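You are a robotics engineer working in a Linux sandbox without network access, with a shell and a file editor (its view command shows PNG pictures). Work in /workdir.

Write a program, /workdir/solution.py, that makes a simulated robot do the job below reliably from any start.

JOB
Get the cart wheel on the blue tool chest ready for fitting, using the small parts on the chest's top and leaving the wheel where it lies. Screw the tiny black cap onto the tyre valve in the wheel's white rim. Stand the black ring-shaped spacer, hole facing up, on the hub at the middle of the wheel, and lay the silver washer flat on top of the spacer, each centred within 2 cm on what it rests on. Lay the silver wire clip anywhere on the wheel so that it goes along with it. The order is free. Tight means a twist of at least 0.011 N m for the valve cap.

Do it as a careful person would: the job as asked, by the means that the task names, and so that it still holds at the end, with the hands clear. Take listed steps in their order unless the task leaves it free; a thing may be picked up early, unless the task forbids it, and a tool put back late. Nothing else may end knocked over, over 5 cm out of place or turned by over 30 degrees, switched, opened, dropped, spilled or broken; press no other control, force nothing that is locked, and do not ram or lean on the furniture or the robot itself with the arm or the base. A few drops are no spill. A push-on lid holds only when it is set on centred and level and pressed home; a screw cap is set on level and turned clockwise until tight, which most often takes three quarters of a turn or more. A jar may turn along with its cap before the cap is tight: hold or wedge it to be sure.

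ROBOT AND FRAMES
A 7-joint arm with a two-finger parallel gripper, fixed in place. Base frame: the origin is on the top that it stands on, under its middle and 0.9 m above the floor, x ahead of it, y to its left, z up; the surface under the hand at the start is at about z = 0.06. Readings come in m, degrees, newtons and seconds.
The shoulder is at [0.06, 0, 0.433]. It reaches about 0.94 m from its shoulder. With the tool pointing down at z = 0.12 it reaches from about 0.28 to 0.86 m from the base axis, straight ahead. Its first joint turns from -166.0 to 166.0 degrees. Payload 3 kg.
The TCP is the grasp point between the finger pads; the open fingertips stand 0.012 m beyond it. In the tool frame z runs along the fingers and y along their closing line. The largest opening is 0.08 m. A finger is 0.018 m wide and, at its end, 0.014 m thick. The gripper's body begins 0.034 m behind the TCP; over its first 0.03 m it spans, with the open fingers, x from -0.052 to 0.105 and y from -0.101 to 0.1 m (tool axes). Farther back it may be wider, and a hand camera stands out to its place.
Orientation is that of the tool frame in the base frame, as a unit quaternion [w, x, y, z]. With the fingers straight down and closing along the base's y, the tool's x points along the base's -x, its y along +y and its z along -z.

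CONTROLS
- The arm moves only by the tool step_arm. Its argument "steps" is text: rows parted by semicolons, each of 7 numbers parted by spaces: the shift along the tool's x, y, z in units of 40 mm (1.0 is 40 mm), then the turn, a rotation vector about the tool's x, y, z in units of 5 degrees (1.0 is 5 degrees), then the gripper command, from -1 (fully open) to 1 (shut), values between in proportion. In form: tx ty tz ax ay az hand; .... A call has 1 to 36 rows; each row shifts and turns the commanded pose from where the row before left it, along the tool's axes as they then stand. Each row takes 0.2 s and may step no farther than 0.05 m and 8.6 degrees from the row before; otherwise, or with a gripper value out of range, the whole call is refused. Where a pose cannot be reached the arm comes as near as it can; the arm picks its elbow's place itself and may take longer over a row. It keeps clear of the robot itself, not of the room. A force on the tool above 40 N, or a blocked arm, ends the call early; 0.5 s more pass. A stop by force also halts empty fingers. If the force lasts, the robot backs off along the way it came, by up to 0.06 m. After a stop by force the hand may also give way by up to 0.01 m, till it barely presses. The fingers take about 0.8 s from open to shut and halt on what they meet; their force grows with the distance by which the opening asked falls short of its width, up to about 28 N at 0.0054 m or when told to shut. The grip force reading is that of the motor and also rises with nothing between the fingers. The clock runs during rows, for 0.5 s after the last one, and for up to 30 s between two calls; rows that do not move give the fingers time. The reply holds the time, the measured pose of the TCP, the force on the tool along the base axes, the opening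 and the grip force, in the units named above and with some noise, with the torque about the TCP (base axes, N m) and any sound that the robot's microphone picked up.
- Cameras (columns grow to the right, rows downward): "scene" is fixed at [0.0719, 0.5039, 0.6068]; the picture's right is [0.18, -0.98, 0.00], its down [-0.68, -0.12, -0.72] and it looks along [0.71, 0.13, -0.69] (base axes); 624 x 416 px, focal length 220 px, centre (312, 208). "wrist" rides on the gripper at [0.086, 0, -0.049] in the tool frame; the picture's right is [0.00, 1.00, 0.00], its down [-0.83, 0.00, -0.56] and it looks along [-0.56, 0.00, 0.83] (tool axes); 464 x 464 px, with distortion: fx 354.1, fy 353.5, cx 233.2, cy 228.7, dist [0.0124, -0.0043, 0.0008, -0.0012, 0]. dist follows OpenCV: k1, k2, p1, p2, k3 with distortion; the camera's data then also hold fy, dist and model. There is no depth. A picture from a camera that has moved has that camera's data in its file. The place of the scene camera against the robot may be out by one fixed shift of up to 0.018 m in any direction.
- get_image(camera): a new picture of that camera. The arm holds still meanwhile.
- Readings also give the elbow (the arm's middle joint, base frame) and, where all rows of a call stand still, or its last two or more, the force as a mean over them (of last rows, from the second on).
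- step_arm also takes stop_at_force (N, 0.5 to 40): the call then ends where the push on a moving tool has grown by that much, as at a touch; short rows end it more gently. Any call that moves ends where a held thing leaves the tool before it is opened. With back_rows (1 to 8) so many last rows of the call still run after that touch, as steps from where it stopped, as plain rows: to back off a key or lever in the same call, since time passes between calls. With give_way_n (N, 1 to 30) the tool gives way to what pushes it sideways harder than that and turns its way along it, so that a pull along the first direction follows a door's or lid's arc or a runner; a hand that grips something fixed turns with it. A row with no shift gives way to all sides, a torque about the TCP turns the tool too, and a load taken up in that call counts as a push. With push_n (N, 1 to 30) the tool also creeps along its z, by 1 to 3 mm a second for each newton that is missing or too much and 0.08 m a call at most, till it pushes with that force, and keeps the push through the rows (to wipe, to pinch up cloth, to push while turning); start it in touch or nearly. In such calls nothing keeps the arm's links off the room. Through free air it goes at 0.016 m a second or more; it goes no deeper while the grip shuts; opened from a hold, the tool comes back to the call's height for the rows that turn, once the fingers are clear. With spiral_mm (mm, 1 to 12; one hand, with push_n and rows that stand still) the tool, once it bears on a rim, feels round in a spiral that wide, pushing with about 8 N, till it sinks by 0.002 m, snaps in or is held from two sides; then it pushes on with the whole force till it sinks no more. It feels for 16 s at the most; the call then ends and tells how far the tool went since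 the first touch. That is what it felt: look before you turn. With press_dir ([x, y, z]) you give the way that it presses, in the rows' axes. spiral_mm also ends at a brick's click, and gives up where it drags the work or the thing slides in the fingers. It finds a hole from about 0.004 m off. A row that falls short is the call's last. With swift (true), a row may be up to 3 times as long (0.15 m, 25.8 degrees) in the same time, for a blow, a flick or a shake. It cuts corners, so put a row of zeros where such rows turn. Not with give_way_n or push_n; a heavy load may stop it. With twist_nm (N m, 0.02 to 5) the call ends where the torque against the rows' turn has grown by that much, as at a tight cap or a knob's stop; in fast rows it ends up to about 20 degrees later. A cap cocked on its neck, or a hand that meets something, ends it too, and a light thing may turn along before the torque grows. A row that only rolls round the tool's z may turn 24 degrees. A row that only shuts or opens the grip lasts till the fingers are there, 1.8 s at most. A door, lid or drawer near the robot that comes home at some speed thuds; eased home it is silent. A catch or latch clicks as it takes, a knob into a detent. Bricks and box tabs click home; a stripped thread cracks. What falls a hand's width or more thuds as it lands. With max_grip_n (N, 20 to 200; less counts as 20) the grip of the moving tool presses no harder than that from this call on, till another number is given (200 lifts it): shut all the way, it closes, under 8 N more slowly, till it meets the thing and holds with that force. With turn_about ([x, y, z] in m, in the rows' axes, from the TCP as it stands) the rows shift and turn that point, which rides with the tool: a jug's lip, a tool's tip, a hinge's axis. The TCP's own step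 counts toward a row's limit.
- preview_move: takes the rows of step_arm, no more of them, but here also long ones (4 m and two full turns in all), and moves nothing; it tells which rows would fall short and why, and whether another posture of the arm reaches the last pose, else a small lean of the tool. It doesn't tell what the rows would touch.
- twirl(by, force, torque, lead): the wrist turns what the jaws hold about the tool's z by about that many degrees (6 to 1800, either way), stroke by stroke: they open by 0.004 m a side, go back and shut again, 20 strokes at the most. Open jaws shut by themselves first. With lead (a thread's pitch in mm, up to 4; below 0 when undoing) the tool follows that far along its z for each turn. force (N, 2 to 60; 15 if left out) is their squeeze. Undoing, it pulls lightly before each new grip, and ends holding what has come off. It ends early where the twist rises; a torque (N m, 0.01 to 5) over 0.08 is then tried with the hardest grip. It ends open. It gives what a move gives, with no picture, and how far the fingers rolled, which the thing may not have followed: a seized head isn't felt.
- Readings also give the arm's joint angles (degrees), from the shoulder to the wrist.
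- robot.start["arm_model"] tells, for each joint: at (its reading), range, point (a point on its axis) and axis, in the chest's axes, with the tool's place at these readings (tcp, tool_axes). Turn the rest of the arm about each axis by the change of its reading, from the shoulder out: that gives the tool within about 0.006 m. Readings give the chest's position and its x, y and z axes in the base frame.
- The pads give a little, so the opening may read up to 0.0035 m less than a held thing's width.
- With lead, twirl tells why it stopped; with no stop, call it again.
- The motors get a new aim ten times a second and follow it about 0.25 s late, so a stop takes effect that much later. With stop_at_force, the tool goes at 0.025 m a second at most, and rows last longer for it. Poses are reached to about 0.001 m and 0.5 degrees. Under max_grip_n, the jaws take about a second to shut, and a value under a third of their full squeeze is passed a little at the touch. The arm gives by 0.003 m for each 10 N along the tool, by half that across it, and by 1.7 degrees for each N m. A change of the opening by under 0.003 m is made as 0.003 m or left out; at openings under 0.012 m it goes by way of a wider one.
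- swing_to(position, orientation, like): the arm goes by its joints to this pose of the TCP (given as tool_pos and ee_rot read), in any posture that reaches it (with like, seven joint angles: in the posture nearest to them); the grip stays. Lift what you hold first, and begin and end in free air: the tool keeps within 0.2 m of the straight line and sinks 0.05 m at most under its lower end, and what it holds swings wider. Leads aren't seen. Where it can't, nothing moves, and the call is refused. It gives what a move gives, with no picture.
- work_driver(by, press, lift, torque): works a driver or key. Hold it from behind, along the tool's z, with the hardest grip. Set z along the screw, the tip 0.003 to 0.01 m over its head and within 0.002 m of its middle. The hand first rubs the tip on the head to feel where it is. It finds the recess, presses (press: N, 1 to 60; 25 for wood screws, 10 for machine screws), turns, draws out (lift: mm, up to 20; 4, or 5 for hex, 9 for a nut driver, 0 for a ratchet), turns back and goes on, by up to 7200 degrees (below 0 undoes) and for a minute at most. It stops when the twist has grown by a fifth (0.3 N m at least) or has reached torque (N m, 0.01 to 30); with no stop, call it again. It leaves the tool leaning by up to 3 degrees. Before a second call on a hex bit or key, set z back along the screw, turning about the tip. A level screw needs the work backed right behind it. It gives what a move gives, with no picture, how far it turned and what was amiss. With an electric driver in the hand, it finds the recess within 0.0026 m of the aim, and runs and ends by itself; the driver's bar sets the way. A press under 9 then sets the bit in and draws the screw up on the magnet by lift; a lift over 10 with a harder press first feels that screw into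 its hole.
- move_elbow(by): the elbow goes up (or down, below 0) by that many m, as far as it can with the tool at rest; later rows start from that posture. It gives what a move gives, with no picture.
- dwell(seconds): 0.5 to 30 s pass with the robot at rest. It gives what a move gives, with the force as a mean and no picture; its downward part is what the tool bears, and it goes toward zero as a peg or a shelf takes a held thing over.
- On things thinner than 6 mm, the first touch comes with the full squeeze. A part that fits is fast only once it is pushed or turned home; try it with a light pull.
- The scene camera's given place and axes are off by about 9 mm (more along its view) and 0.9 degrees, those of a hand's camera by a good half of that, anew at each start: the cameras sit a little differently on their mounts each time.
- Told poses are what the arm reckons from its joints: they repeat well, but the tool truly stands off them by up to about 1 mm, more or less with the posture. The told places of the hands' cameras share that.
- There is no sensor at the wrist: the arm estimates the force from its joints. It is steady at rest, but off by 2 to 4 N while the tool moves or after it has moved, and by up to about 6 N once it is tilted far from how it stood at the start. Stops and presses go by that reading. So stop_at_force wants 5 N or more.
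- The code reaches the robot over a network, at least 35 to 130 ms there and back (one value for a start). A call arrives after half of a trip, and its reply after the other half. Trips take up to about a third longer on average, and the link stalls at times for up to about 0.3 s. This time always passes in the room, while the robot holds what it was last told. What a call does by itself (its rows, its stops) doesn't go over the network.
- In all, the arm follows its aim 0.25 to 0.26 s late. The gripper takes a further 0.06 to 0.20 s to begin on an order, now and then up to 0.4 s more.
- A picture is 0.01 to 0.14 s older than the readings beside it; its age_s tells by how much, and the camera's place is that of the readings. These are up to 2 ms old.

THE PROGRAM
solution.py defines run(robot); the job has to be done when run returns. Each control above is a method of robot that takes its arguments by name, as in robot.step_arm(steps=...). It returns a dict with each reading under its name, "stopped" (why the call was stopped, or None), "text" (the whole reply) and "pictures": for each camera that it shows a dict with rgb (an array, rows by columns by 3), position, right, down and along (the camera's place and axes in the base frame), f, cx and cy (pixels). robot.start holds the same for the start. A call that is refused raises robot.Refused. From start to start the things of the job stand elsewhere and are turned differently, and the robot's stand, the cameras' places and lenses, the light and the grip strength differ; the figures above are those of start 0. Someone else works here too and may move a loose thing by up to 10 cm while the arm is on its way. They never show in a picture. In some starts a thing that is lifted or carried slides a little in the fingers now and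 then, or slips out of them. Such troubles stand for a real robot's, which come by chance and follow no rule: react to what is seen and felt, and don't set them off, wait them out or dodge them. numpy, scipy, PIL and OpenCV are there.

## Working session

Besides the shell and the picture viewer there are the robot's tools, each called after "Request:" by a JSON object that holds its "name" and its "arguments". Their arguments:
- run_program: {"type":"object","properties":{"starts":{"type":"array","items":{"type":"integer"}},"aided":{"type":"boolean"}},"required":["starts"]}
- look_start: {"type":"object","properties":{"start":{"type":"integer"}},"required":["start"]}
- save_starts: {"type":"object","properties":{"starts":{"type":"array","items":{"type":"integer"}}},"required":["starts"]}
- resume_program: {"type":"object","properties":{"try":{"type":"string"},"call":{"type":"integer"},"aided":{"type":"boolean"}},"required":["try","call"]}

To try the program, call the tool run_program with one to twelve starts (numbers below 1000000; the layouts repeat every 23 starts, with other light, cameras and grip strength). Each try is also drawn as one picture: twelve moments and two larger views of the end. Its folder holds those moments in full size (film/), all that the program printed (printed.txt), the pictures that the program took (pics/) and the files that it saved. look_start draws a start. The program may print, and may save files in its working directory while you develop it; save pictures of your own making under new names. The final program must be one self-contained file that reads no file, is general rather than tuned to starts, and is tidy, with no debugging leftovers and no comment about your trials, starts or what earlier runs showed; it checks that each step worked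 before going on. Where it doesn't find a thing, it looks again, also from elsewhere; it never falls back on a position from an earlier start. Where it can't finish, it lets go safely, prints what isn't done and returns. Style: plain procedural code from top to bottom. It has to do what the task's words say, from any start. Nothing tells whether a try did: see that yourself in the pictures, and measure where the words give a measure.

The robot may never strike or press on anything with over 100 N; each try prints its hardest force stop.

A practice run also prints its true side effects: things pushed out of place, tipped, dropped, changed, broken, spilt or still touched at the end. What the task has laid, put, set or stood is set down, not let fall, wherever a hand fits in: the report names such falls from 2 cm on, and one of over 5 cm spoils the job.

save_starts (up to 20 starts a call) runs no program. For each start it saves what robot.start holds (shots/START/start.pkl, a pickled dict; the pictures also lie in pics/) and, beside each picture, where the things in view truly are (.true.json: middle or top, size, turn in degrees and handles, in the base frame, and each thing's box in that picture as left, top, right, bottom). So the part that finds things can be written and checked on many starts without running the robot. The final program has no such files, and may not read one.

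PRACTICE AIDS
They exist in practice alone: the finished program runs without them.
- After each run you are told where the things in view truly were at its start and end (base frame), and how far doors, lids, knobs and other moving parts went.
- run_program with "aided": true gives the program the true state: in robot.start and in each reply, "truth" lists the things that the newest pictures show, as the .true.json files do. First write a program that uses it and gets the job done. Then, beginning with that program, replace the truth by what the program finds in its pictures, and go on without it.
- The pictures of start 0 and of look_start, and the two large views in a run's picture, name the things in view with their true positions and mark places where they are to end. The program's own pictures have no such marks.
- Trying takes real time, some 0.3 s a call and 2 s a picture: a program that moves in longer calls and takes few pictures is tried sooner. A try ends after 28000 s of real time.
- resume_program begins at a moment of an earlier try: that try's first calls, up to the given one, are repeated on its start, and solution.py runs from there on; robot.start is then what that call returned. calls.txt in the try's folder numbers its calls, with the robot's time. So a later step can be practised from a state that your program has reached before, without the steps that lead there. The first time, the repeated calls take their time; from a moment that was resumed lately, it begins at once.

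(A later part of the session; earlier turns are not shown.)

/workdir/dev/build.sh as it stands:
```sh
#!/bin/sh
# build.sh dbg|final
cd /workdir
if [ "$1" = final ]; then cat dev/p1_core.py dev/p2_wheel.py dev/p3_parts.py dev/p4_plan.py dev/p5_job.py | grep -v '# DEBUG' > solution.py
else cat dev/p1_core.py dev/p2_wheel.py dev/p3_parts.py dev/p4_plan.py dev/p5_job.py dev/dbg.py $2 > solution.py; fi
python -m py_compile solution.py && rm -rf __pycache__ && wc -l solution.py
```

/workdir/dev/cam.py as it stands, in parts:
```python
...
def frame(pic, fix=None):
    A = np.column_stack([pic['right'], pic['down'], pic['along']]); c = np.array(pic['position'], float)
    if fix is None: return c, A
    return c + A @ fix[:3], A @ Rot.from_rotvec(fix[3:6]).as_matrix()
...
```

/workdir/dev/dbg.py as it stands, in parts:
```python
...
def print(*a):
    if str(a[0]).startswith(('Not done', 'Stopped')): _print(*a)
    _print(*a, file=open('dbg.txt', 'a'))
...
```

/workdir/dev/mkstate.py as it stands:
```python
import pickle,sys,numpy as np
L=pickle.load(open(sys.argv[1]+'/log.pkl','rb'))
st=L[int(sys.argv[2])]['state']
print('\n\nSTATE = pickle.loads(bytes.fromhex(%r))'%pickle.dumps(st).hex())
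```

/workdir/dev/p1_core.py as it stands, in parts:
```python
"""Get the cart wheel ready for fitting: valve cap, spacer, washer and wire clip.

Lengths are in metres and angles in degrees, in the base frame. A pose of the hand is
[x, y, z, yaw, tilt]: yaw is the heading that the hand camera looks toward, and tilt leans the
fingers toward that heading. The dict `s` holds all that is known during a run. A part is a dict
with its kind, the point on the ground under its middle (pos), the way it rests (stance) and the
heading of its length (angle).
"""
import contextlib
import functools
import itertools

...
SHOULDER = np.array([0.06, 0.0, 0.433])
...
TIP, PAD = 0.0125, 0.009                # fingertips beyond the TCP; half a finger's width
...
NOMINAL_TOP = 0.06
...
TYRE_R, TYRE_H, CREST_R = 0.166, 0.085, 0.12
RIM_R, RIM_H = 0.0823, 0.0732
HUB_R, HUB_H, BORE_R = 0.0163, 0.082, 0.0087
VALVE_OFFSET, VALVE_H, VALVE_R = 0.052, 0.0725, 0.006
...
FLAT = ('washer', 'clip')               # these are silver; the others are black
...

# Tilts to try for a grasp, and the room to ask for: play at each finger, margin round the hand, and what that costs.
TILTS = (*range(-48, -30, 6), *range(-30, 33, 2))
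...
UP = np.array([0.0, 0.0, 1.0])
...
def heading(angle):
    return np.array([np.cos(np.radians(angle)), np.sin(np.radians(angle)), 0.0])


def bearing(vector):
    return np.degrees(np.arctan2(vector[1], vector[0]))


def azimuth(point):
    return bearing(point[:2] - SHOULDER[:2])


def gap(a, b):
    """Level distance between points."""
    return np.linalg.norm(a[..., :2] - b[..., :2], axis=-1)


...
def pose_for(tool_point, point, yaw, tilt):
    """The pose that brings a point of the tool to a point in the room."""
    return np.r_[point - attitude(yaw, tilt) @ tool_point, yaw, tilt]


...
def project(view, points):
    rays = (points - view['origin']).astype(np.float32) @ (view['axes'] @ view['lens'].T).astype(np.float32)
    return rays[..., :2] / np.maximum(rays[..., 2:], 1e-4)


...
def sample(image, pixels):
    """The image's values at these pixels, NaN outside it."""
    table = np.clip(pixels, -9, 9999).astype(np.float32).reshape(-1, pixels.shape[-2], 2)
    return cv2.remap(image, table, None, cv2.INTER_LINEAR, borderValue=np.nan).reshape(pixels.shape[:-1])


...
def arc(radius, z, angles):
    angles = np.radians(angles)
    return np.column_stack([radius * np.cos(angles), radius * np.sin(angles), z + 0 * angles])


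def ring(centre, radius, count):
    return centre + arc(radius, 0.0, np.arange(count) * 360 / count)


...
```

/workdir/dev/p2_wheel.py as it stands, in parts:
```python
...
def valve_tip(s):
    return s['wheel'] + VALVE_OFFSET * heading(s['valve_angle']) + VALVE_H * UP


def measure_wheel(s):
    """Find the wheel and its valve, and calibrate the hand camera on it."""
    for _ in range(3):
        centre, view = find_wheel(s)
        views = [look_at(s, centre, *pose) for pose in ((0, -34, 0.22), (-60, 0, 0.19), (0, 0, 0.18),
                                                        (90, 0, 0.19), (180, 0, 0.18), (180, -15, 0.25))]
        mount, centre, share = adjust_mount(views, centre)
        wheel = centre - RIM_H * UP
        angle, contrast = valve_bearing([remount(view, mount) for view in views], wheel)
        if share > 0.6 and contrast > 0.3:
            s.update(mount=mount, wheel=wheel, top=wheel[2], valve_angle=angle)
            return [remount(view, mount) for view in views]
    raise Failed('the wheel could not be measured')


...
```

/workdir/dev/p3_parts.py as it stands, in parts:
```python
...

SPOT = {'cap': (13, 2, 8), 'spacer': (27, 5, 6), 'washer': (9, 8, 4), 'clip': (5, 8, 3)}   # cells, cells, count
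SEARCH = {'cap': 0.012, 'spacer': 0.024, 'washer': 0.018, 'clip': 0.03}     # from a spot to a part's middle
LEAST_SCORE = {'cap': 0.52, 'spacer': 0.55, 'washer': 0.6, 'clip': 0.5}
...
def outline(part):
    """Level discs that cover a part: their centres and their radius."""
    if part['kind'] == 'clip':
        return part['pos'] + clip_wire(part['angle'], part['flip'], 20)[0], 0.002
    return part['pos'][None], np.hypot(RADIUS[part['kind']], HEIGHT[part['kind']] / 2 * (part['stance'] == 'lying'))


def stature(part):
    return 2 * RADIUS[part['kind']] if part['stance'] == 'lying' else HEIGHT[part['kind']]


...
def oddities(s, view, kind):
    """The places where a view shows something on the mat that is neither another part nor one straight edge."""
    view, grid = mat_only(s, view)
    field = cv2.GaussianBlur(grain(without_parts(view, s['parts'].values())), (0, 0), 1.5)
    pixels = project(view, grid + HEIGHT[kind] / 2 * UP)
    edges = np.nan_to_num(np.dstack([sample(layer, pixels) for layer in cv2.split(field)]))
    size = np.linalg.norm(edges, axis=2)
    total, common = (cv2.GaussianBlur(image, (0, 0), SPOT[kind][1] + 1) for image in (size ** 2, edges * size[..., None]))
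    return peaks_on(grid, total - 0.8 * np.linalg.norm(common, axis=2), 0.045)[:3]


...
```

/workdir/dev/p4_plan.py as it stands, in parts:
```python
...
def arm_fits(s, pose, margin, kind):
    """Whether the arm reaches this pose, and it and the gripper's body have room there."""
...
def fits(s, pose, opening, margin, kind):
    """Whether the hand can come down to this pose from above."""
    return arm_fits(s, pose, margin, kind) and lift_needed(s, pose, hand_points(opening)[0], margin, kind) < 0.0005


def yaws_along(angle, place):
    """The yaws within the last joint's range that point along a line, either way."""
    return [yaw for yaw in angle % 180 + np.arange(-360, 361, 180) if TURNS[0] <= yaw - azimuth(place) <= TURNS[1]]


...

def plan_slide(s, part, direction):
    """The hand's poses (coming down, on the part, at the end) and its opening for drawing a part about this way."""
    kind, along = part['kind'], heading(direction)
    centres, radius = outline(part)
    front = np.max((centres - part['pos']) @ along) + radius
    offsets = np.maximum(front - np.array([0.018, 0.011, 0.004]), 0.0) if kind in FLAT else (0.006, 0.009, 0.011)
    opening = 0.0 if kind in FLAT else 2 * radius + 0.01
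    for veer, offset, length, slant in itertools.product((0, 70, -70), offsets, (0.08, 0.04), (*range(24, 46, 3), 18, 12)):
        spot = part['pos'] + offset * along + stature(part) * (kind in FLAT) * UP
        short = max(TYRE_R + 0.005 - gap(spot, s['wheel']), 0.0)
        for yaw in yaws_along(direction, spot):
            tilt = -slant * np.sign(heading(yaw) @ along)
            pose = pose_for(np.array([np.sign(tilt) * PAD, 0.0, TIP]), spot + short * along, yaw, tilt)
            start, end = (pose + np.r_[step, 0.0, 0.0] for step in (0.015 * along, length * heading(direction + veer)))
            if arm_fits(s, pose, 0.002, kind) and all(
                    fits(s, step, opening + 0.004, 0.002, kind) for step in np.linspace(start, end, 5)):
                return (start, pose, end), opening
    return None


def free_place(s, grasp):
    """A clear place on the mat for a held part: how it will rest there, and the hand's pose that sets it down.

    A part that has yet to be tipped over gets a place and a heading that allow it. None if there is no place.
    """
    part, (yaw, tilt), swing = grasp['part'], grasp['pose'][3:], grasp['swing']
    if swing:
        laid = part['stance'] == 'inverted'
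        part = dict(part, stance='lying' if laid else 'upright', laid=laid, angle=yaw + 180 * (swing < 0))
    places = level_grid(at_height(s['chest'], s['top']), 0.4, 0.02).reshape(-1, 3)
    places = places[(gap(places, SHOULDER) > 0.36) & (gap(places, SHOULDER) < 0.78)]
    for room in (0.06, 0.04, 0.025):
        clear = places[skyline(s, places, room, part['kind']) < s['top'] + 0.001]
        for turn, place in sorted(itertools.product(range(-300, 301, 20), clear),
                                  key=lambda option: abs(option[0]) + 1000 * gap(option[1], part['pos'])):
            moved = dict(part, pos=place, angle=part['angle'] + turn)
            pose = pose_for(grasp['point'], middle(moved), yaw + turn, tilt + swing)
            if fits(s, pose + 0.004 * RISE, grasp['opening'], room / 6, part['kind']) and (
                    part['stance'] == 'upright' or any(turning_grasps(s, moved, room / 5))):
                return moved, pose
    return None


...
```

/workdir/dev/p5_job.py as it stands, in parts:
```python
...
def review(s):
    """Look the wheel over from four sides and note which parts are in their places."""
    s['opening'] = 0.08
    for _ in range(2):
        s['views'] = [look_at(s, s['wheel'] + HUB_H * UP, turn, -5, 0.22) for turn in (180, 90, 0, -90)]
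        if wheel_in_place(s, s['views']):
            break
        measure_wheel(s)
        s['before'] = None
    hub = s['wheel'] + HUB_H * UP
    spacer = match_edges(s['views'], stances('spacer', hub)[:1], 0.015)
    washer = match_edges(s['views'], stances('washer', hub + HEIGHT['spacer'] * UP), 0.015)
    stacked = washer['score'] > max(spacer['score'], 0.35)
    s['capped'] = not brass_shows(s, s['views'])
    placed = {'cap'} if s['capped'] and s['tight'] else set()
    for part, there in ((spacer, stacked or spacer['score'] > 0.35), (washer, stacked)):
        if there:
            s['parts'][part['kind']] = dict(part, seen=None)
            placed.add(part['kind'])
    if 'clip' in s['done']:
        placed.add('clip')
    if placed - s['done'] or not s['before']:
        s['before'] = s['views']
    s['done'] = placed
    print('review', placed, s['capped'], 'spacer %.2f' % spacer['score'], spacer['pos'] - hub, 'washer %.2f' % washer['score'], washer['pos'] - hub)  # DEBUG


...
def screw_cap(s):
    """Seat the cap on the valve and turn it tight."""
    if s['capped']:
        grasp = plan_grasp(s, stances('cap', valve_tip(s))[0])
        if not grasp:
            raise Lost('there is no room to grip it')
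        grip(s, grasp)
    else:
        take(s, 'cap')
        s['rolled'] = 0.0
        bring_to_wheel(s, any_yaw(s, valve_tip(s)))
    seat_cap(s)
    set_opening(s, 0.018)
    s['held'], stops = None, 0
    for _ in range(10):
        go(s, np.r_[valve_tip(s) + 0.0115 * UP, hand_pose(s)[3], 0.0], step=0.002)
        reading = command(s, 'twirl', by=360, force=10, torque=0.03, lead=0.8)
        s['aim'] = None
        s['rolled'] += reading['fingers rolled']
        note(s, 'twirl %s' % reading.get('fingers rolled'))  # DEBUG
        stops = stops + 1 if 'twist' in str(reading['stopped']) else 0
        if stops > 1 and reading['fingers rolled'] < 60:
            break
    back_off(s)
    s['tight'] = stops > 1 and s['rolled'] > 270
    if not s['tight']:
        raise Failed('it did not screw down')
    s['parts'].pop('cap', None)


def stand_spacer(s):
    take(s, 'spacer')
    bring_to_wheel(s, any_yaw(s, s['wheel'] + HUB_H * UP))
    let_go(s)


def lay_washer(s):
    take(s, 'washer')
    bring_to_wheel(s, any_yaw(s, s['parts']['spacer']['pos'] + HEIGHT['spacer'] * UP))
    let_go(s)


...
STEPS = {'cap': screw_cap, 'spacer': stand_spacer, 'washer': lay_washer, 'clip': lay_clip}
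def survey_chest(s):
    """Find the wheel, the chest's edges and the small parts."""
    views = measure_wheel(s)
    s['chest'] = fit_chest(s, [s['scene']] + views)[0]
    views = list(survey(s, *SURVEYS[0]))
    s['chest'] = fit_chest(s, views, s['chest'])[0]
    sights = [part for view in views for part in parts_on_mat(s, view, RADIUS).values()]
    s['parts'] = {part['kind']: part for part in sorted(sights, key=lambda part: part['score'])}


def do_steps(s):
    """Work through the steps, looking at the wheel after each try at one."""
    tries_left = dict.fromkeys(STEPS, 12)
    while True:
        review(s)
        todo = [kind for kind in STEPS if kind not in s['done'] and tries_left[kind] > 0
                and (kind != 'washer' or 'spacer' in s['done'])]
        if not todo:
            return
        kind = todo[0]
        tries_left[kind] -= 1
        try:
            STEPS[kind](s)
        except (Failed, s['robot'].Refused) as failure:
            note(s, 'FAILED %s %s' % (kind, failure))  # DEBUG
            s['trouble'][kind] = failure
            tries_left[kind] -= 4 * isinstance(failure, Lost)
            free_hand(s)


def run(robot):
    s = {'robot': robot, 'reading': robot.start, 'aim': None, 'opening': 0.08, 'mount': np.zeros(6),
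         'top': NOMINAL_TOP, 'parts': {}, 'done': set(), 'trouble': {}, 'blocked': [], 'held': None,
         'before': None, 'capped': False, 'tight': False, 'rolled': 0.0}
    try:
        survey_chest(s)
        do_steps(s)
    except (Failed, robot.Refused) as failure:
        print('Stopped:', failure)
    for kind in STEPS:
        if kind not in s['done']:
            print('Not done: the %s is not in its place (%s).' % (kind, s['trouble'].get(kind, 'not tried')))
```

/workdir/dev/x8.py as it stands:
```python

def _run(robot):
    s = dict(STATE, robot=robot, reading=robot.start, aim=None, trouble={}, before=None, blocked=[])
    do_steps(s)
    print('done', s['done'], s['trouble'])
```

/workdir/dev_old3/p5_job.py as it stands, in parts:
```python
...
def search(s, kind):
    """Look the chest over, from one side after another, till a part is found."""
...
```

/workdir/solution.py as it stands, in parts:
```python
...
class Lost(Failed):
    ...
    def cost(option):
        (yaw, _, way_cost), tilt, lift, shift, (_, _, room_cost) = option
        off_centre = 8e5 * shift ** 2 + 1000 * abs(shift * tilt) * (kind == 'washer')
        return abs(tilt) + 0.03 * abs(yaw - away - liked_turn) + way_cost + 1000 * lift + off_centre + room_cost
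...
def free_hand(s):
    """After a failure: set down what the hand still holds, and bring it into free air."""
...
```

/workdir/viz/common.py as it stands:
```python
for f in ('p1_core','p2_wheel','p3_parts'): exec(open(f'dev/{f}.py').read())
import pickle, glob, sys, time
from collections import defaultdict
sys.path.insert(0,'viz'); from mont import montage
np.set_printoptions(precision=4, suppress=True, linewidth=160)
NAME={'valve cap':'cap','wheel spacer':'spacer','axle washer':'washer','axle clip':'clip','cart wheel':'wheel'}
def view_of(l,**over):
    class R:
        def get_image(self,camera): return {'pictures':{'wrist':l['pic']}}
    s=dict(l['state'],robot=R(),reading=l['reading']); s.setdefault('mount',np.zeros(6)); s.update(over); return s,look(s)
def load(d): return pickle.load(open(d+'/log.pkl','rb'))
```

```bash
cd /workdir && cat > /tmp/q.py <<'EOF'
exec(open('viz/common.py').read()); exec(open('dev/p4_plan.py').read())
L=load('runs/032_start122')
s=dict(L[-1]['state']); s['parts'].pop('clip')
az=azimuth(s['wheel']); print(gap(s['wheel'],SHOULDER))
for side in (0,20,40):
 for r in (.175,.19,.205,.215):
  spot=s['wheel']+r*heading(az+side)+.002*UP; ok=defaultdict(list)
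  for turn in range(-110,206,10):
    for tilt in range(-45,34,3):
      pose=pose_for(np.array([np.sign(tilt)*PAD,0,TIP]),spot,azimuth(spot)+turn,tilt)
      if arm_fits(s,pose,0.001,'clip'): ok[turn].append(tilt)
  print(side,r,dict((k,(v[0],v[-1])) for k,v in ok.items()))
EOF
python /tmp/q.py; awk '$2>700 && $2<760' runs/032_start130/calls.txt | tr '\n' ';'
```

```text
0.5375754641052257
0 0.175 {}
0 0.19 {}
0 0.205 {}
0 0.215 {170: (12, 12), 180: (-3, 12), 190: (12, 12)}
20 0.175 {}
20 0.19 {}
20 0.205 {190: (15, 15), 200: (15, 15)}
20 0.215 {180: (12, 12), 190: (-3, 12), 200: (-3, 15)}
40 0.175 {}
40 0.19 {50: (-36, -36), 60: (-42, -42), 200: (24, 27)}
40 0.205 {40: (-27, -27), 50: (-30, -30), 60: (-36, -33), 190: (18, 21), 200: (18, 24)}
40 0.215 {40: (-24, -24), 50: (-27, -24), 60: (-33, -27), 70: (-42, -39), 180: (21, 21), 190: (15, 21), 200: (12, 21)}
266 700.7 s step_arm;267 701.9 s step_arm;268 703.1 s step_arm;269 705.3 s swing_to;270 708.7 s step_arm;271 708.8 s get_image;272 712.9 s step_arm;273 713.0 s get_image;274 717.1 s step_arm;275 717.3 s get_image;276 721.3 s step_arm;277 721.5 s get_image;278 729.5 s step_arm;279 731.8 s step_arm;280 731.9 s get_image;281 733.0 s step_arm;282 735.0 s swing_to;283 737.0 s step_arm;284 737.2 s get_image;285 741.7 s step_arm;286 741.8 s get_image;287 746.3 s step_arm;288 746.5 s get_image;289 751.0 s step_arm;290 751.1 s get_image;291 754.3 s step_arm;292 756.3 s swing_to;
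```

```bash
cd /workdir && python - <<'EOF'
p=open('dev/p4_plan.py').read()
old=p[p.index('def plan_slide(s, part'):p.index('def free_place(s, grasp):')]
new='''def plan_slide(s, part, direction):
    """The hand's poses (coming down, on the part, at the end) and its opening for drawing a part this way, or None."""
    kind, along = part['kind'], heading(direction)
    centres, radius = outline(part)
    front = np.max((centres - part['pos']) @ along) + radius
    offsets = np.maximum(front - np.array([0.018, 0.011, 0.004]), 0.0) if kind in FLAT else (0.006, 0.009, 0.011)
    opening = 0.0 if kind in FLAT else 2 * radius + 0.01
    for offset, length, slant in itertools.product(offsets, (0.08, 0.05, 0.025), (*range(24, 46, 3), 18, 12)):
        spot = part['pos'] + offset * along + stature(part) * (kind in FLAT) * UP
        spot += max(TYRE_R + 0.005 - gap(spot, s['wheel']), 0.0) * along
        for yaw in yaws_along(direction, spot):
            tilt = -slant * np.sign(heading(yaw) @ along)
            pose = pose_for(np.array([np.sign(tilt) * PAD, 0.0, TIP]), spot, yaw, tilt)
            way = pose + np.linspace(0.015, length, 5)[:, None] * np.r_[along, 0.0, 0.0]
            if arm_fits(s, pose, 0.002, kind) and all(fits(s, step, opening + 0.004, 0.002, kind) for step in way):
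                return (way[0], pose, way[-1]), opening
    return None


'''
p=p.replace(old,new)
open('dev/p4_plan.py','w').write(p)
EOF
python dev/mkstate.py runs/032_start130 71 > /tmp/st.py; cat /tmp/st.py dev/x8.py > /tmp/x.py; sh dev/build.sh dbg /tmp/x.py
```

```text
1452 solution.py
```

Request:
{"name": "resume_program", "arguments": {"try": "032_start130", "call": 269, "aided": true}}

```text
start 130: the program ran to its end; ended at 917 s after 96 calls; force stops 0; side effects: none; picture: runs/033_start130/film.png
truly, at the start (base frame, m): cart wheel middle [0.439, -0.176, 0.103], turned 85.0 degrees; wheel spacer middle [0.732, -0.076, 0.071], turned -90.0 degrees; axle washer middle [0.778, -0.234, 0.061], turned -177.0 degrees; axle clip middle [0.736, -0.213, 0.061], turned 90.0 degrees
truly, at the end (base frame, m): cart wheel middle [0.439, -0.176, 0.103], turned 85.0 degrees; wheel spacer middle [0.439, -0.175, 0.154], turned -97.0 degrees; axle washer middle [0.439, -0.176, 0.166], turned -177.0 degrees; axle clip middle [0.56, -0.197, 0.146], turned -8.0 degrees; valve cap middle [0.443, -0.124, 0.132], turned 119.0 degrees; top tool chest drawer middle [0.6, -0.01, -0.03], slid to 0.0 (shut 0.0, open 0.375)
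truly, parts that move: top tool chest drawer slides from 0 (shut) to 375 (open) mm: 0 at the start, 0 to 0 on the way, 0 at the end; second tool chest drawer slides from 0 (shut) to 375 (open) mm: 0 at the start, 0 to 0 on the way, 0 at the end; third tool chest drawer slides from 0 (shut) to 375 (open) mm: 0 at the start, 0 to 0 on the way, 0 at the end; fourth tool chest drawer slides from 0 (shut) to 375 (open) mm: 0 at the start, 0 to 0 on the way, 0 at the end
```

```bash
cd /workdir && grep -v 'LOOK\|wheel check' runs/033_start130/dbg.txt | sed 's/spacer\[[^]]*\]\/[0-9]*\/-\?[0-9]* washer\[[^]]*\]\/[0-9]*\/-\?[0-9]*//' | cut -c1-150
```

```text
SEEN 0 review t=709  cap[ 443 -124   72]/0/119
review {'spacer', 'washer', 'cap'} True spacer 0.51 [ 0.0017 -0.0005  0.    ] washer 0.69 [ 0.0002 -0.0003  0.022 ]
SEEN 5 examine t=737  clip[ 646 -205    1]/90/42
SEEN 7 examine t=747  clip[ 646 -205    1]/90/42
examined [ 656. -216.    0.] [('clip', 0.77)] clip upright [ 643.5 -203.6    1.6] 312
slide clip [  0.647   -0.2041   0.078   -7.6681 -24.    ] [ 0.0793 -0.0107  0.      0.      0.    ] 0.20609297052544068
feel 0.0 -0.0001 -0.1
feel 0.0015 -0.0002 2.6
 774.3 drawn | pos [ 0.7261 -0.2151  0.076 ] ang [ -8. -24.] w 0.0000 F [-0.3 -1.   0.6] stop None
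SEEN 10 examine t=786  clip[ 669 -207    1]/90/39
SEEN 11 examine t=790  clip[ 669 -207    1]/90/39
examined [ 679. -219.    0.] [('clip', 0.76)] clip upright [ 666.3 -205.9    1.6] 310
slide clip [  0.6678  -0.2061   0.0776  -7.4665 -18.    ] [ 0.0793 -0.0104  0.      0.      0.    ] 0.22894117694289992
feel 0.0 0.0 1.5
feel 0.0015 -0.0003 4.5
 818.9 drawn | pos [ 0.746  -0.2166  0.0766] ang [ -7. -18.] w 0.0000 F [-2.9 -0.9  6.7] stop None
SEEN 15 examine t=831  clip[ 740 -218    1]/90/40
examined [ 749. -228.    0.] [('clip', 0.78)] clip upright [ 736.5 -216.4    1.6] 310
feel 0.0 0.0008 1.6
feel 0.0015 0.0 1.5
feel 0.003 0.0 5.6
 865.6 gripped | pos [ 0.7363 -0.2167  0.0725] ang [130.  -0.] w 0.0115 F [-0.3 -0.9  0.4] stop None
  870.7 step_arm STOP row 5: touch {}
 870.7 touch 0.0003 | pos [ 0.5586 -0.192   0.1581] ang [82. -0.] w 0.0115 F [-1.3 -1.6  1.6] stop row 5: touch
SEEN 20 examine t=876  clip[ 560 -197   86]/90/-8 cap[ 443 -124   72]/0/119
SEEN 23 examine t=892  clip[ 560 -197   86]/90/-8
examined [ 559. -192.   87.] [('clip', 0.62)] clip upright [ 558.8 -194.    86.6] 263
SEEN 24 review t=904  clip[ 560 -197   86]/90/-8 cap[ 443 -124   72]/0/119
review {'spacer', 'washer', 'cap', 'clip'} True spacer 0.51 [0.     0.0008 0.    ] washer 0.69 [ 0.0003 -0.0003  0.022 ]
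done {'spacer', 'washer', 'cap', 'clip'} {}
```

View /workdir/runs/032_start131/film.png

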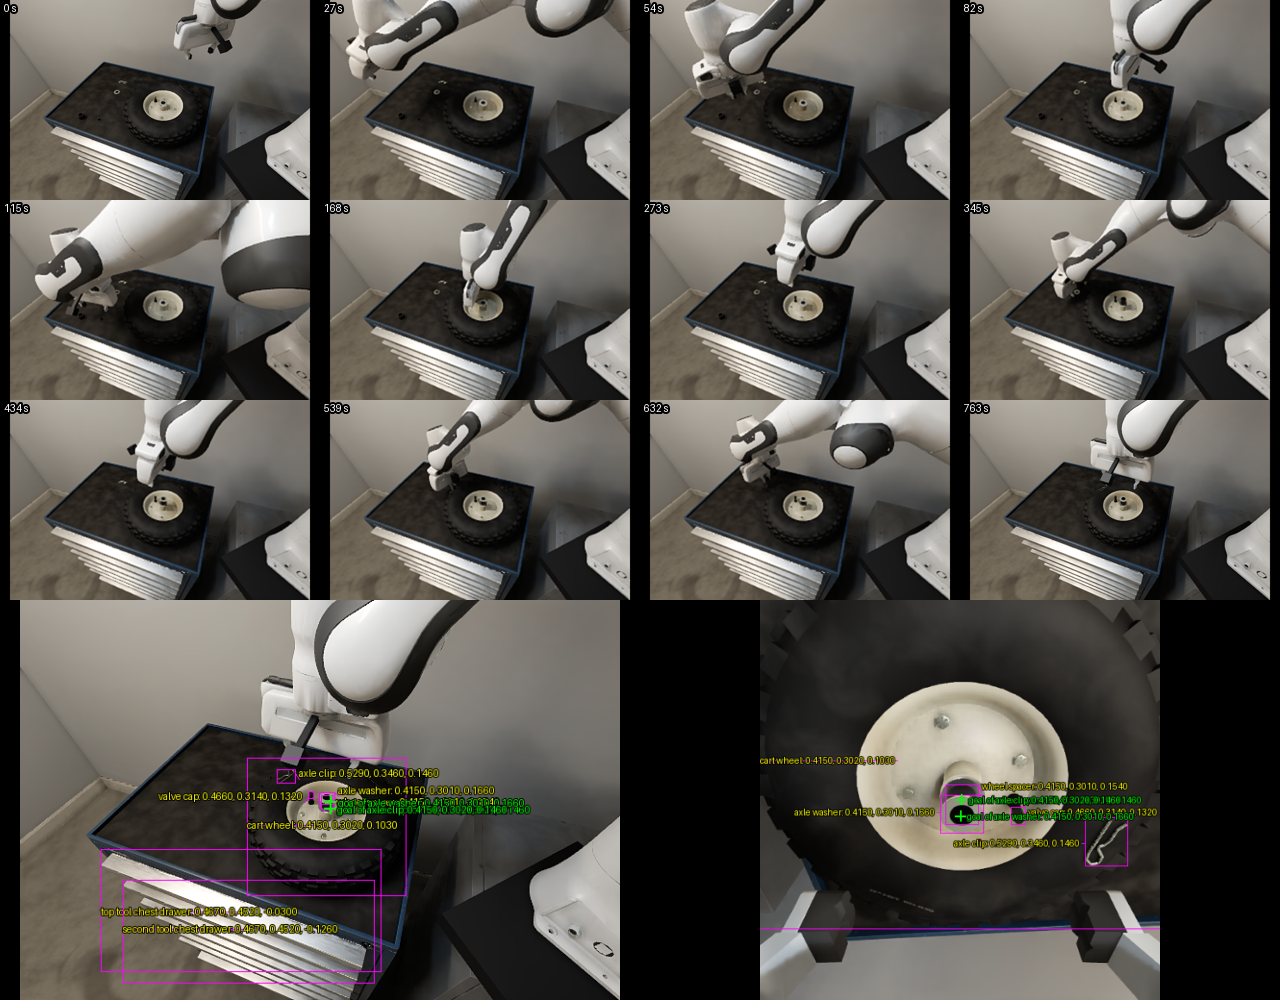

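```bash
cd /workdir && cat > /tmp/q.py <<'EOF'
exec(open('viz/common.py').read())
import re
def excess(s,views):
    ex=[]
    for view in views:
        yellow = np.log((view['rgb'][..., 0] + 20) / (view['rgb'][..., 2] + 20))
        side = bearing(view['origin'] - valve_tip(s)) + np.tile([-40, 0, 40], 3)
        tip = valve_tip(s) + arc(0.0037, np.repeat([-0.0045, -0.003, -0.0015], 3), side)
        rim = ring(s['wheel'] + 0.045 * UP, 0.04, 24)
        ex.append(np.mean(sample(yellow, project(view, tip))) - np.median(sample(yellow, project(view, rim))))
    return np.nanmedian(ex)
on,off=[],[]; sc=defaultdict(list)
for d in sorted(glob.glob('runs/02[46]_*')+glob.glob('runs/03[12]_*')):
    L=load(d); R=[l for l in L if l['tag']=='review']
    lines=[l for l in open(d+'/dbg.txt') if l.startswith('review')]
    for i in range(0,len(R)-3,4):
        s=R[i]['state']; vs=[view_of(l)[1] for l in R[i:i+4]]
        T={NAME.get(t['name']):np.array(t['centre']) for l in R[i:i+4] for t in l['truth']}
        capped='cap' in T and np.linalg.norm(T['cap']-valve_tip(s))<.01
        (on if capped else off).append((round(float(excess(s,vs)),2),d[5:]))
        if i//4<len(lines):
            a,b=map(float,re.search(r'spacer (\S+) \[.*washer (\S+) \[',lines[i//4]).groups())
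            sp='spacer' in T and gap(T['spacer'],s['wheel'])<.02 and T['spacer'][2]>.15; wa='washer' in T and gap(T['washer'],s['wheel'])<.02 and T['washer'][2]>.16
            sc[bool(sp),bool(wa)].append((a,b))
print(len(on),sorted(on)[-5:]); print(len(off),sorted(off)[:5])
for k,v in sc.items(): v=np.array(v); print(k,len(v),'spacer',v[:,0].min(),v[:,0].max(),'washer',v[:,1].min(),v[:,1].max(),'diff',(v[:,1]-v[:,0]).min(),(v[:,1]-v[:,0]).max())
EOF
time python /tmp/q.py
```

```text
231 [(0.1, '032_start131'), (0.1, '032_start131'), (0.1, '032_start131'), (0.1, '032_start131'), (0.11, '024_start71')]
95 [(0.02, '024_start61'), (0.03, '026_start93'), (0.11, '024_start71'), (0.55, '024_start68'), (0.56, '024_start68')]
(False, False) 139 spacer 0.1 0.7 washer 0.16 0.4 diff -0.29999999999999993 0.12
(True, False) 81 spacer 0.62 0.73 washer 0.33 0.43 diff -0.35999999999999993 -0.25
(True, True) 106 spacer 0.45 0.57 washer 0.61 0.76 diff 0.08999999999999997 0.24
real	0m17.833s
user	0m15.432s
sys	0m3.290s
```

```bash
cd /workdir && cat >> /tmp/q.py <<'EOF'
v=np.array(sc[False,False]); print(v[np.argsort(-v[:,1])][:14].tolist()); print(v[np.argsort(-v[:,0])][:14].tolist())
EOF
python /tmp/q.py | tail -2; grep -n 'review' runs/026_start93/dbg.txt | grep -v LOOK | cut -c1-170
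```

```text
[[0.7, 0.4], [0.69, 0.4], [0.14, 0.24], [0.12, 0.24], [0.14, 0.23], [0.16, 0.23], [0.15, 0.23], [0.14, 0.22], [0.12, 0.22], [0.13, 0.22], [0.16, 0.22], [0.17, 0.22], [0.12, 0.22], [0.14, 0.22]]
[[0.7, 0.4], [0.69, 0.4], [0.17, 0.19], [0.17, 0.22], [0.16, 0.2], [0.16, 0.19], [0.16, 0.18], [0.16, 0.2], [0.16, 0.19], [0.16, 0.22], [0.16, 0.21], [0.16, 0.21], [0.16, 0.23], [0.16, 0.19]]
12:SEEN 11 review t=33 spacer[842  40  11]/0/118 washer[841 -89   1]/0/-155 clip[ 736 -213    1]/90/90
17:review set() False spacer 0.14 [0.0095 0.0015 0.    ] washer 0.19 [ 0.0148 -0.0025  0.022 ]
32:SEEN 17 review t=254 spacer[842  40  11]/0/118 washer[841 -89   1]/0/-155 clip[ 736 -213    1]/90/90 cap[537 -55  72]/0/89
37:review {'cap'} True spacer 0.11 [0.007  0.0025 0.    ] washer 0.18 [ 0.015  -0.0015  0.022 ]
41:SEEN 22 review t=293 spacer[801 -35  11]/0/117 washer[841 -89   1]/0/-155 clip[ 736 -213    1]/90/90 cap[537 -55  72]/0/89
46:review {'cap'} True spacer 0.12 [0.007 0.001 0.   ] washer 0.19 [ 0.0148 -0.0013  0.022 ]
58:SEEN 32 review t=370 spacer[486 -48  94]/0/114 washer[841 -89   1]/0/-155 clip[ 736 -213    1]/90/90 cap[537 -55  72]/0/89
63:review {'spacer', 'cap'} True spacer 0.72 [ 0.     -0.0008  0.    ] washer 0.39 [-0.0005  0.002   0.022 ]
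71:SEEN 37 review t=412
76:review {'spacer', 'cap'} True spacer 0.70 [ 0.     -0.0008  0.    ] washer 0.40 [0.001 0.002 0.022]
102:SEEN 52 review t=530 spacer[486 -48  94]/0/115 washer[485 -48 106]/180/64 clip[ 736 -213    1]/90/90 cap[537 -55  72]/0/89
107:review {'spacer', 'cap', 'washer'} True spacer 0.49 [-0.0003 -0.0013  0.    ] washer 0.66 [-0.0005 -0.0005  0.022 ]
122:SEEN 62 review t=603 spacer[486 -48  94]/0/115 washer[485 -48 106]/180/64 clip[ 584 -120   86]/90/-34 cap[537 -55  72]/0/89
127:review {'spacer', 'cap', 'washer', 'clip'} True spacer 0.49 [-0.0022  0.0003  0.    ] washer 0.67 [-0.0007 -0.0005  0.022 ]
```

```bash
cd /workdir && python - <<'EOF'
p=open('dev/p1_core.py').read()
old=p[:p.index('import contextlib')]
new='''"""Get the cart wheel ready for fitting: valve cap, spacer, washer and wire clip.

Lengths are in metres and angles in degrees, in the base frame. A pose of the hand is
[x, y, z, yaw, tilt]: yaw is the heading that the hand camera looks toward, and tilt leans the
fingers toward that heading. The dict `s` holds all that is known while the robot works.

A part is a dict with its kind, the point on the ground under its middle (pos), the way it rests
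(stance), the heading of its length (angle), how it was seen since it was last handled (seen) and,
for the cap, whether the hand has laid it on its side (laid).
"""
'''
p=p.replace(old,new)
p=p.replace('''# Tilts to try for a grasp, and the room to ask for: play at each finger, margin round the hand, and what that costs.''','''# Tilts to try for a grasp, and the room to ask for: play at each finger, margin round the hand, and its cost.''')
open('dev/p1_core.py','w').write(p)

p=open('dev/p3_parts.py').read()
p=p.replace('''    total, common = (cv2.GaussianBlur(image, (0, 0), SPOT[kind][1] + 1) for image in (size ** 2, edges * size[..., None]))
''','''    total, common = (cv2.GaussianBlur(image, (0, 0), SPOT[kind][1] + 1)
                     for image in (size ** 2, edges * size[..., None]))
''')
p=p.replace('''SPOT = {'cap': (13, 2, 8), 'spacer': (27, 5, 6), 'washer': (9, 8, 4), 'clip': (5, 8, 3)}   # cells, cells, count
''','''# A part's greatest thickness and its spread, in cells of the grid over the mat, and how many spots to try for it.
SPOT = {'cap': (13, 2, 8), 'spacer': (27, 5, 6), 'washer': (9, 8, 4), 'clip': (5, 8, 3)}
''')
open('dev/p3_parts.py','w').write(p)

p=open('dev/p5_job.py').read()
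p=p.replace('''        s['rolled'] += reading['fingers rolled']
''','''        rolled = reading.get('fingers rolled', 0.0)
        s['rolled'] += rolled
''').replace("if stops > 1 and reading['fingers rolled'] < 60:","if stops > 1 and rolled < 60:")
old=p[p.index('def run(robot):'):]
new='''def run(robot):
    s = {'robot': robot, 'reading': robot.start, 'aim': None, 'opening': 0.08, 'mount': np.zeros(6),
         'top': NOMINAL_TOP, 'parts': {}, 'done': set(), 'trouble': {}, 'blocked': [], 'held': None,
         'before': None, 'capped': False, 'tight': False, 'rolled': 0.0}
    for _ in range(3):
        try:
            survey_chest(s)
            do_steps(s)
            break
        except (Failed, robot.Refused) as failure:
            print('Interrupted:', failure)
            with contextlib.suppress(Failed, robot.Refused):
                free_hand(s)
    for kind in STEPS:
        if kind not in s['done']:
            print('Not done: the %s is not in its place (%s).' % (kind, s['trouble'].get(kind, 'not tried')))
'''
p=p.replace(old,new)
p=p.replace('''    s['parts'] = {part['kind']: part for part in sorted(sights, key=lambda part: part['score'])}
''','''    s['parts'].update((part['kind'], part) for part in sorted(sights, key=lambda part: part['score'])
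                      if part['kind'] not in s['done'])
''')
open('dev/p5_job.py','w').write(p)
EOF
sed -i "s/('Not done', 'Stopped')/('Not done', 'Interrupted')/" dev/dbg.py
sh dev/build.sh final; python -m pyflakes solution.py 2>&1 | head; awk 'length>120{print FILENAME": "FNR": "length}' solution.py; python - <<'EOF'
import ast,re
src=open('/workdir/solution.py').read(); t=ast.parse(src)
names=[n.name for n in t.body if isinstance(n,(ast.FunctionDef,ast.ClassDef))]
for n in t.body:
    if isinstance(n,ast.Assign):
        for x in ast.walk(n.targets[0]):
            if isinstance(x,ast.Name): names.append(x.id)
print([n for n in names if len(re.findall(r'\b'+n+r'\b',src))<2])
print([n.name for n in t.body if isinstance(n,ast.FunctionDef) and not ast.get_docstring(n)])
EOF
grep -n 'print\|open(\|truth\|note(\|start\b' solution.py | grep -v "start, \|start\b.*=\|(start" ; grep -n '#' solution.py | cut -c1-170
```

```text
1392 solution.py
python3.13: No module named pyflakes
['run', 'HUB_R']
['heading', 'bearing', 'azimuth', 'tool_frame', 'command', 'send_rows', 'set_opening', 'wrist_centre', 'project', 'tone_at', 'level_grid', 'arc', 'ring', 'valve_tip', 'stature', 'middle', 'without_wheel', 'without_parts', 'on_wheel', 'holding', 'check_hold', 'let_go', 'stand_spacer', 'lay_washer', 'run']
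220:    count = int(np.linalg.norm((end - start)[3:]) / 21) + 2
392:    views = [make_view(picture) for picture in s['robot'].start['pictures'].values()]
393:    s['scene'] = make_view(s['robot'].start['pictures']['scene'])
1387:            print('Interrupted:', failure)
1392:            print('Not done: the %s is not in its place (%s).' % (kind, s['trouble'].get(kind, 'not tried')))
21:# The robot.
23:ARM_LENGTH = 0.7194                     # shoulder to wrist centre, stretched
24:WRIST_BACK, WRIST_ASIDE = 0.207, 0.088  # wrist centre, from the TCP
26:TURNS = (-110, 205)                     # yaws that the last joint allows, from the arm's heading
27:LEAN_OUT = ((0.3, 0.8), (7, 54))        # distances, and how far the fingers can lean outward there
28:TIP, PAD = 0.0125, 0.009                # fingertips beyond the TCP; half a finger's width
29:FINGER = ((TIP, 0.0, 0.014), (-0.010, 0.0, 0.016), (-0.016, 0.003, 0.022),   # z, inner y, outer y
34:# The chest and the wheel; heights are above the chest's top.
37:CLEAR_H = 0.15                          # with the TCP this high the hand clears everything
38:HOVER = 0.10                            # height of the last look before a grasp
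43:WHEEL_SHAPE = 0.001 * np.array([        # radius and height, from the hub over the dish to the tread
47:# The small parts.
48:RADIUS = {'cap': 0.00475, 'spacer': 0.012, 'washer': 0.015, 'clip': 0.0065}   # clip: half its waist
50:FLAT = ('washer', 'clip')               # these are silver; the others are black
51:HOLE_R = 0.0084                         # of the spacer and of the washer
52:CLIP_WIRE = 0.001 * np.array([          # from the middle of its waist
56:# Tilts to try for a grasp, and the room to ask for: play at each finger, margin round the hand, and its cost.
59:# The hand's tilts at the grip and at the release that tip a part over; the last two only lay a standing one down.
61:# The camera's turn and tilt for looking the chest over, and the places to look at in the chest's axes.
79:# ---------------------------------------------------------------- moving
160:    # The rows add up on the commanded pose, which is tracked and kept near the measured one.
224:# ---------------------------------------------------------------- cameras
358:# ---------------------------------------------------------------- the wheel
472:# ---------------------------------------------------------------- the chest
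530:# ---------------------------------------------------------------- upright parts on the mat
532:# A part's greatest thickness and its spread, in cells of the grid over the mat, and how many spots to try for it.
534:SEARCH = {'cap': 0.012, 'spacer': 0.024, 'washer': 0.018, 'clip': 0.03}     # from a spot to a part's middle
577:        # A black cylinder: its side is darker than both its top and the ground.
678:# ---------------------------------------------------------------- parts that lie anyhow
703:            # The shine on its back runs along it.
807:# ---------------------------------------------------------------- room for the hand
971:# ---------------------------------------------------------------- handling
1025:    # The fingers come down short of the part, which may lie under the tyre's bulge.
1098:# ---------------------------------------------------------------- finding and taking a part
1121:        part['score'] -= 0.12   # The knobs of the tread look a little like parts.
1215:# ---------------------------------------------------------------- the job
```

```bash
cd /workdir && python - <<'EOF'
p=open('dev/p1_core.py').read()
p=p.replace("HUB_R, HUB_H, BORE_R = 0.0163, 0.082, 0.0087","HUB_H, BORE_R = 0.082, 0.0087")
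open('dev/p1_core.py','w').write(p)
p=open('dev/p2_wheel.py').read()
p=p.replace("s.update(mount=mount, wheel=wheel, top=wheel[2], valve_angle=angle)","s.update(mount=mount, wheel=wheel, top=wheel[2], valve_angle=angle, before=None)")
open('dev/p2_wheel.py','w').write(p)
p=open('dev/p5_job.py').read()
p=p.replace('''        measure_wheel(s)
        s['before'] = None
''','''        measure_wheel(s)
''')
p=p.replace('''            s['trouble'][kind] = failure
''','''            print('Setback with the %s: %s.' % (kind, failure))
            s['trouble'][kind] = failure
''')
p=p.replace('''def stand_spacer(s):
''','''def stand_spacer(s):
    """Stand the spacer on the hub."""
''').replace('''def lay_washer(s):
''','''def lay_washer(s):
    """Lay the washer on the spacer."""
''')
open('dev/p5_job.py','w').write(p)
EOF
sed -i "s/('Not done', 'Interrupted')/('Not done', 'Interrupted', 'Setback')/" dev/dbg.py
sh dev/build.sh final; cp solution.py final_v1.py; sed -n 1215,1400p solution.py
```

```text
1394 solution.py
# ---------------------------------------------------------------- the job

def wheel_in_place(s, views):
    """Whether the white rim's edge runs where it was measured."""
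    edge = [ring(np.zeros(3), RIM_R + aside, 96) for aside in (-0.002, 0.002)]
    held = np.concatenate([contrasts(view, edge, s['wheel'] + RIM_H * UP, 0.25) for view in views])
    return np.sum(held > 0.5) >= 0.6 * np.sum(held != 0)


def review(s):
    """Look the wheel over from four sides and note which parts are in their places."""
    s['opening'] = 0.08
    for _ in range(2):
        s['views'] = [look_at(s, s['wheel'] + HUB_H * UP, turn, -5, 0.22) for turn in (180, 90, 0, -90)]
        if wheel_in_place(s, s['views']):
            break
        measure_wheel(s)
    hub = s['wheel'] + HUB_H * UP
    spacer = match_edges(s['views'], stances('spacer', hub)[:1], 0.015)
    washer = match_edges(s['views'], stances('washer', hub + HEIGHT['spacer'] * UP), 0.015)
    stacked = washer['score'] > max(spacer['score'], 0.35)
    s['capped'] = not brass_shows(s, s['views'])
    placed = {'cap'} if s['capped'] and s['tight'] else set()
    for part, there in ((spacer, stacked or spacer['score'] > 0.35), (washer, stacked)):
        if there:
            s['parts'][part['kind']] = dict(part, seen=None)
            placed.add(part['kind'])
    if 'clip' in s['done']:
        placed.add('clip')
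    if placed - s['done'] or not s['before']:
        s['before'] = s['views']
    s['done'] = placed


def bring_to_wheel(s, places):
    """Rest the held part at the first of these (point, yaw) that the hand fits at."""
    grasp = s['held']
    for point, yaw in places:
        pose = pose_for(grasp['point'], middle(dict(grasp['part'], pos=point)), yaw, grasp['pose'][4])
        if fits(s, pose + 0.003 * RISE, grasp['width'], 0.001, grasp['part']['kind']):
            carry(s, pose)
            if not wheel_in_place(s, [look(s)]):
                raise Failed('the wheel has moved')
            return lower(s, pose, 0.008)
    raise Failed('there is no room for the hand at the wheel')


def any_yaw(s, point):
    """The point with all yaws, those nearest to the present one first."""
    return [(point, s['held']['pose'][3] + turn) for turn in sorted(range(-180, 181, 15), key=abs)]


def seat_cap(s):
    """Feel round with the held cap till it sinks onto the valve."""
    start = hand_pose(s)
    for width in (2, 3, 3, 4, 6):
        down = list(tool_frame(s)[1].T @ -UP)
        felt = send_rows(s, [[0.0] * 6] * 10, push_n=5, spiral_mm=width, press_dir=down)['stopped']
        s['aim'] = None
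        sunk = valve_tip(s)[2] - on_hand(hand_pose(s), s['held']['point'])[2] + HEIGHT['cap'] / 2
        check_hold(s)
        if sunk > 0.01:
            break
        if sunk > 0.0025 or 'sank' in str(felt):
            return
        go(s, hand_pose(s) + 0.004 * RISE, start + 0.004 * RISE, step=0.002)
        lower(s, start, 0.008)
    raise Failed('it did not go onto the valve')


def screw_cap(s):
    """Seat the cap on the valve and turn it tight."""
    if s['capped']:
        grasp = plan_grasp(s, stances('cap', valve_tip(s))[0])
        if not grasp:
            raise Lost('there is no room to grip it')
        grip(s, grasp)
    else:
        take(s, 'cap')
        s['rolled'] = 0.0
        bring_to_wheel(s, any_yaw(s, valve_tip(s)))
    seat_cap(s)
    set_opening(s, 0.018)
    s['held'], stops = None, 0
    for _ in range(10):
        go(s, np.r_[valve_tip(s) + 0.0115 * UP, hand_pose(s)[3], 0.0], step=0.002)
        reading = command(s, 'twirl', by=360, force=10, torque=0.03, lead=0.8)
        s['aim'] = None
        rolled = reading.get('fingers rolled', 0.0)
        s['rolled'] += rolled
        stops = stops + 1 if 'twist' in str(reading['stopped']) else 0
        if stops > 1 and rolled < 60:
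            break
    back_off(s)
    s['tight'] = stops > 1 and s['rolled'] > 270
    if not s['tight']:
        raise Failed('it did not screw down')
    s['parts'].pop('cap', None)


def stand_spacer(s):
    """Stand the spacer on the hub."""
    take(s, 'spacer')
    bring_to_wheel(s, any_yaw(s, s['wheel'] + HUB_H * UP))
    let_go(s)


def lay_washer(s):
    """Lay the washer on the spacer."""
    take(s, 'washer')
    bring_to_wheel(s, any_yaw(s, s['parts']['spacer']['pos'] + HEIGHT['spacer'] * UP))
    let_go(s)


def lay_clip(s):
    """Lay the clip along the tyre's crest, on the side that it comes from, unless it lies on the wheel already."""
    part = locate(s, 'clip')
    if not on_wheel(s, part['pos']) or (gap(part['pos'], s['wheel']) < RIM_R and plan_grasp(s, part)):
        take(s, 'clip')
        part, yaw = s['held']['part'], s['held']['pose'][3]
        sides = bearing(part['pos'] - s['wheel']) + np.array([0, 30, -30, 60, -60])
        bring_to_wheel(s, [(s['wheel'] + CREST_R * heading(side) + TYRE_H * UP, turned) for side in sides for turned in
                           sorted(yaws_along(side + 90 + yaw - part['angle'], s['wheel']), key=lambda y: abs(y - yaw))])
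        place = on_hand(hand_pose(s), s['held']['point'])
        let_go(s)
        if examine(s, 'clip', place)['score'] < 0.25:
            raise Failed('it is not seen where it was laid')
    s['done'].add('clip')


STEPS = {'cap': screw_cap, 'spacer': stand_spacer, 'washer': lay_washer, 'clip': lay_clip}


def survey_chest(s):
    """Find the wheel, the chest's edges and the small parts."""
    views = measure_wheel(s)
    s['chest'] = fit_chest(s, [s['scene']] + views)[0]
    views = list(survey(s, *SURVEYS[0]))
    s['chest'] = fit_chest(s, views, s['chest'])[0]
    sights = [part for view in views for part in parts_on_mat(s, view, RADIUS).values()]
    s['parts'].update((part['kind'], part) for part in sorted(sights, key=lambda part: part['score'])
                      if part['kind'] not in s['done'])


def do_steps(s):
    """Work through the steps, looking at the wheel after each try at one."""
    tries_left = dict.fromkeys(STEPS, 12)
    while True:
        review(s)
        todo = [kind for kind in STEPS if kind not in s['done'] and tries_left[kind] > 0
                and (kind != 'washer' or 'spacer' in s['done'])]
        if not todo:
            return
        kind = todo[0]
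        tries_left[kind] -= 1
        try:
            STEPS[kind](s)
        except (Failed, s['robot'].Refused) as failure:
            print('Setback with the %s: %s.' % (kind, failure))
            s['trouble'][kind] = failure
            tries_left[kind] -= 4 * isinstance(failure, Lost)
            free_hand(s)


def run(robot):
    s = {'robot': robot, 'reading': robot.start, 'aim': None, 'opening': 0.08, 'mount': np.zeros(6),
         'top': NOMINAL_TOP, 'parts': {}, 'done': set(), 'trouble': {}, 'blocked': [], 'held': None,
         'before': None, 'capped': False, 'tight': False, 'rolled': 0.0}
    for _ in range(3):
        try:
            survey_chest(s)
            do_steps(s)
            break
        except (Failed, robot.Refused) as failure:
            print('Interrupted:', failure)
            with contextlib.suppress(Failed, robot.Refused):
                free_hand(s)
    for kind in STEPS:
        if kind not in s['done']:
            print('Not done: the %s is not in its place (%s).' % (kind, s['trouble'].get(kind, 'not tried')))
```

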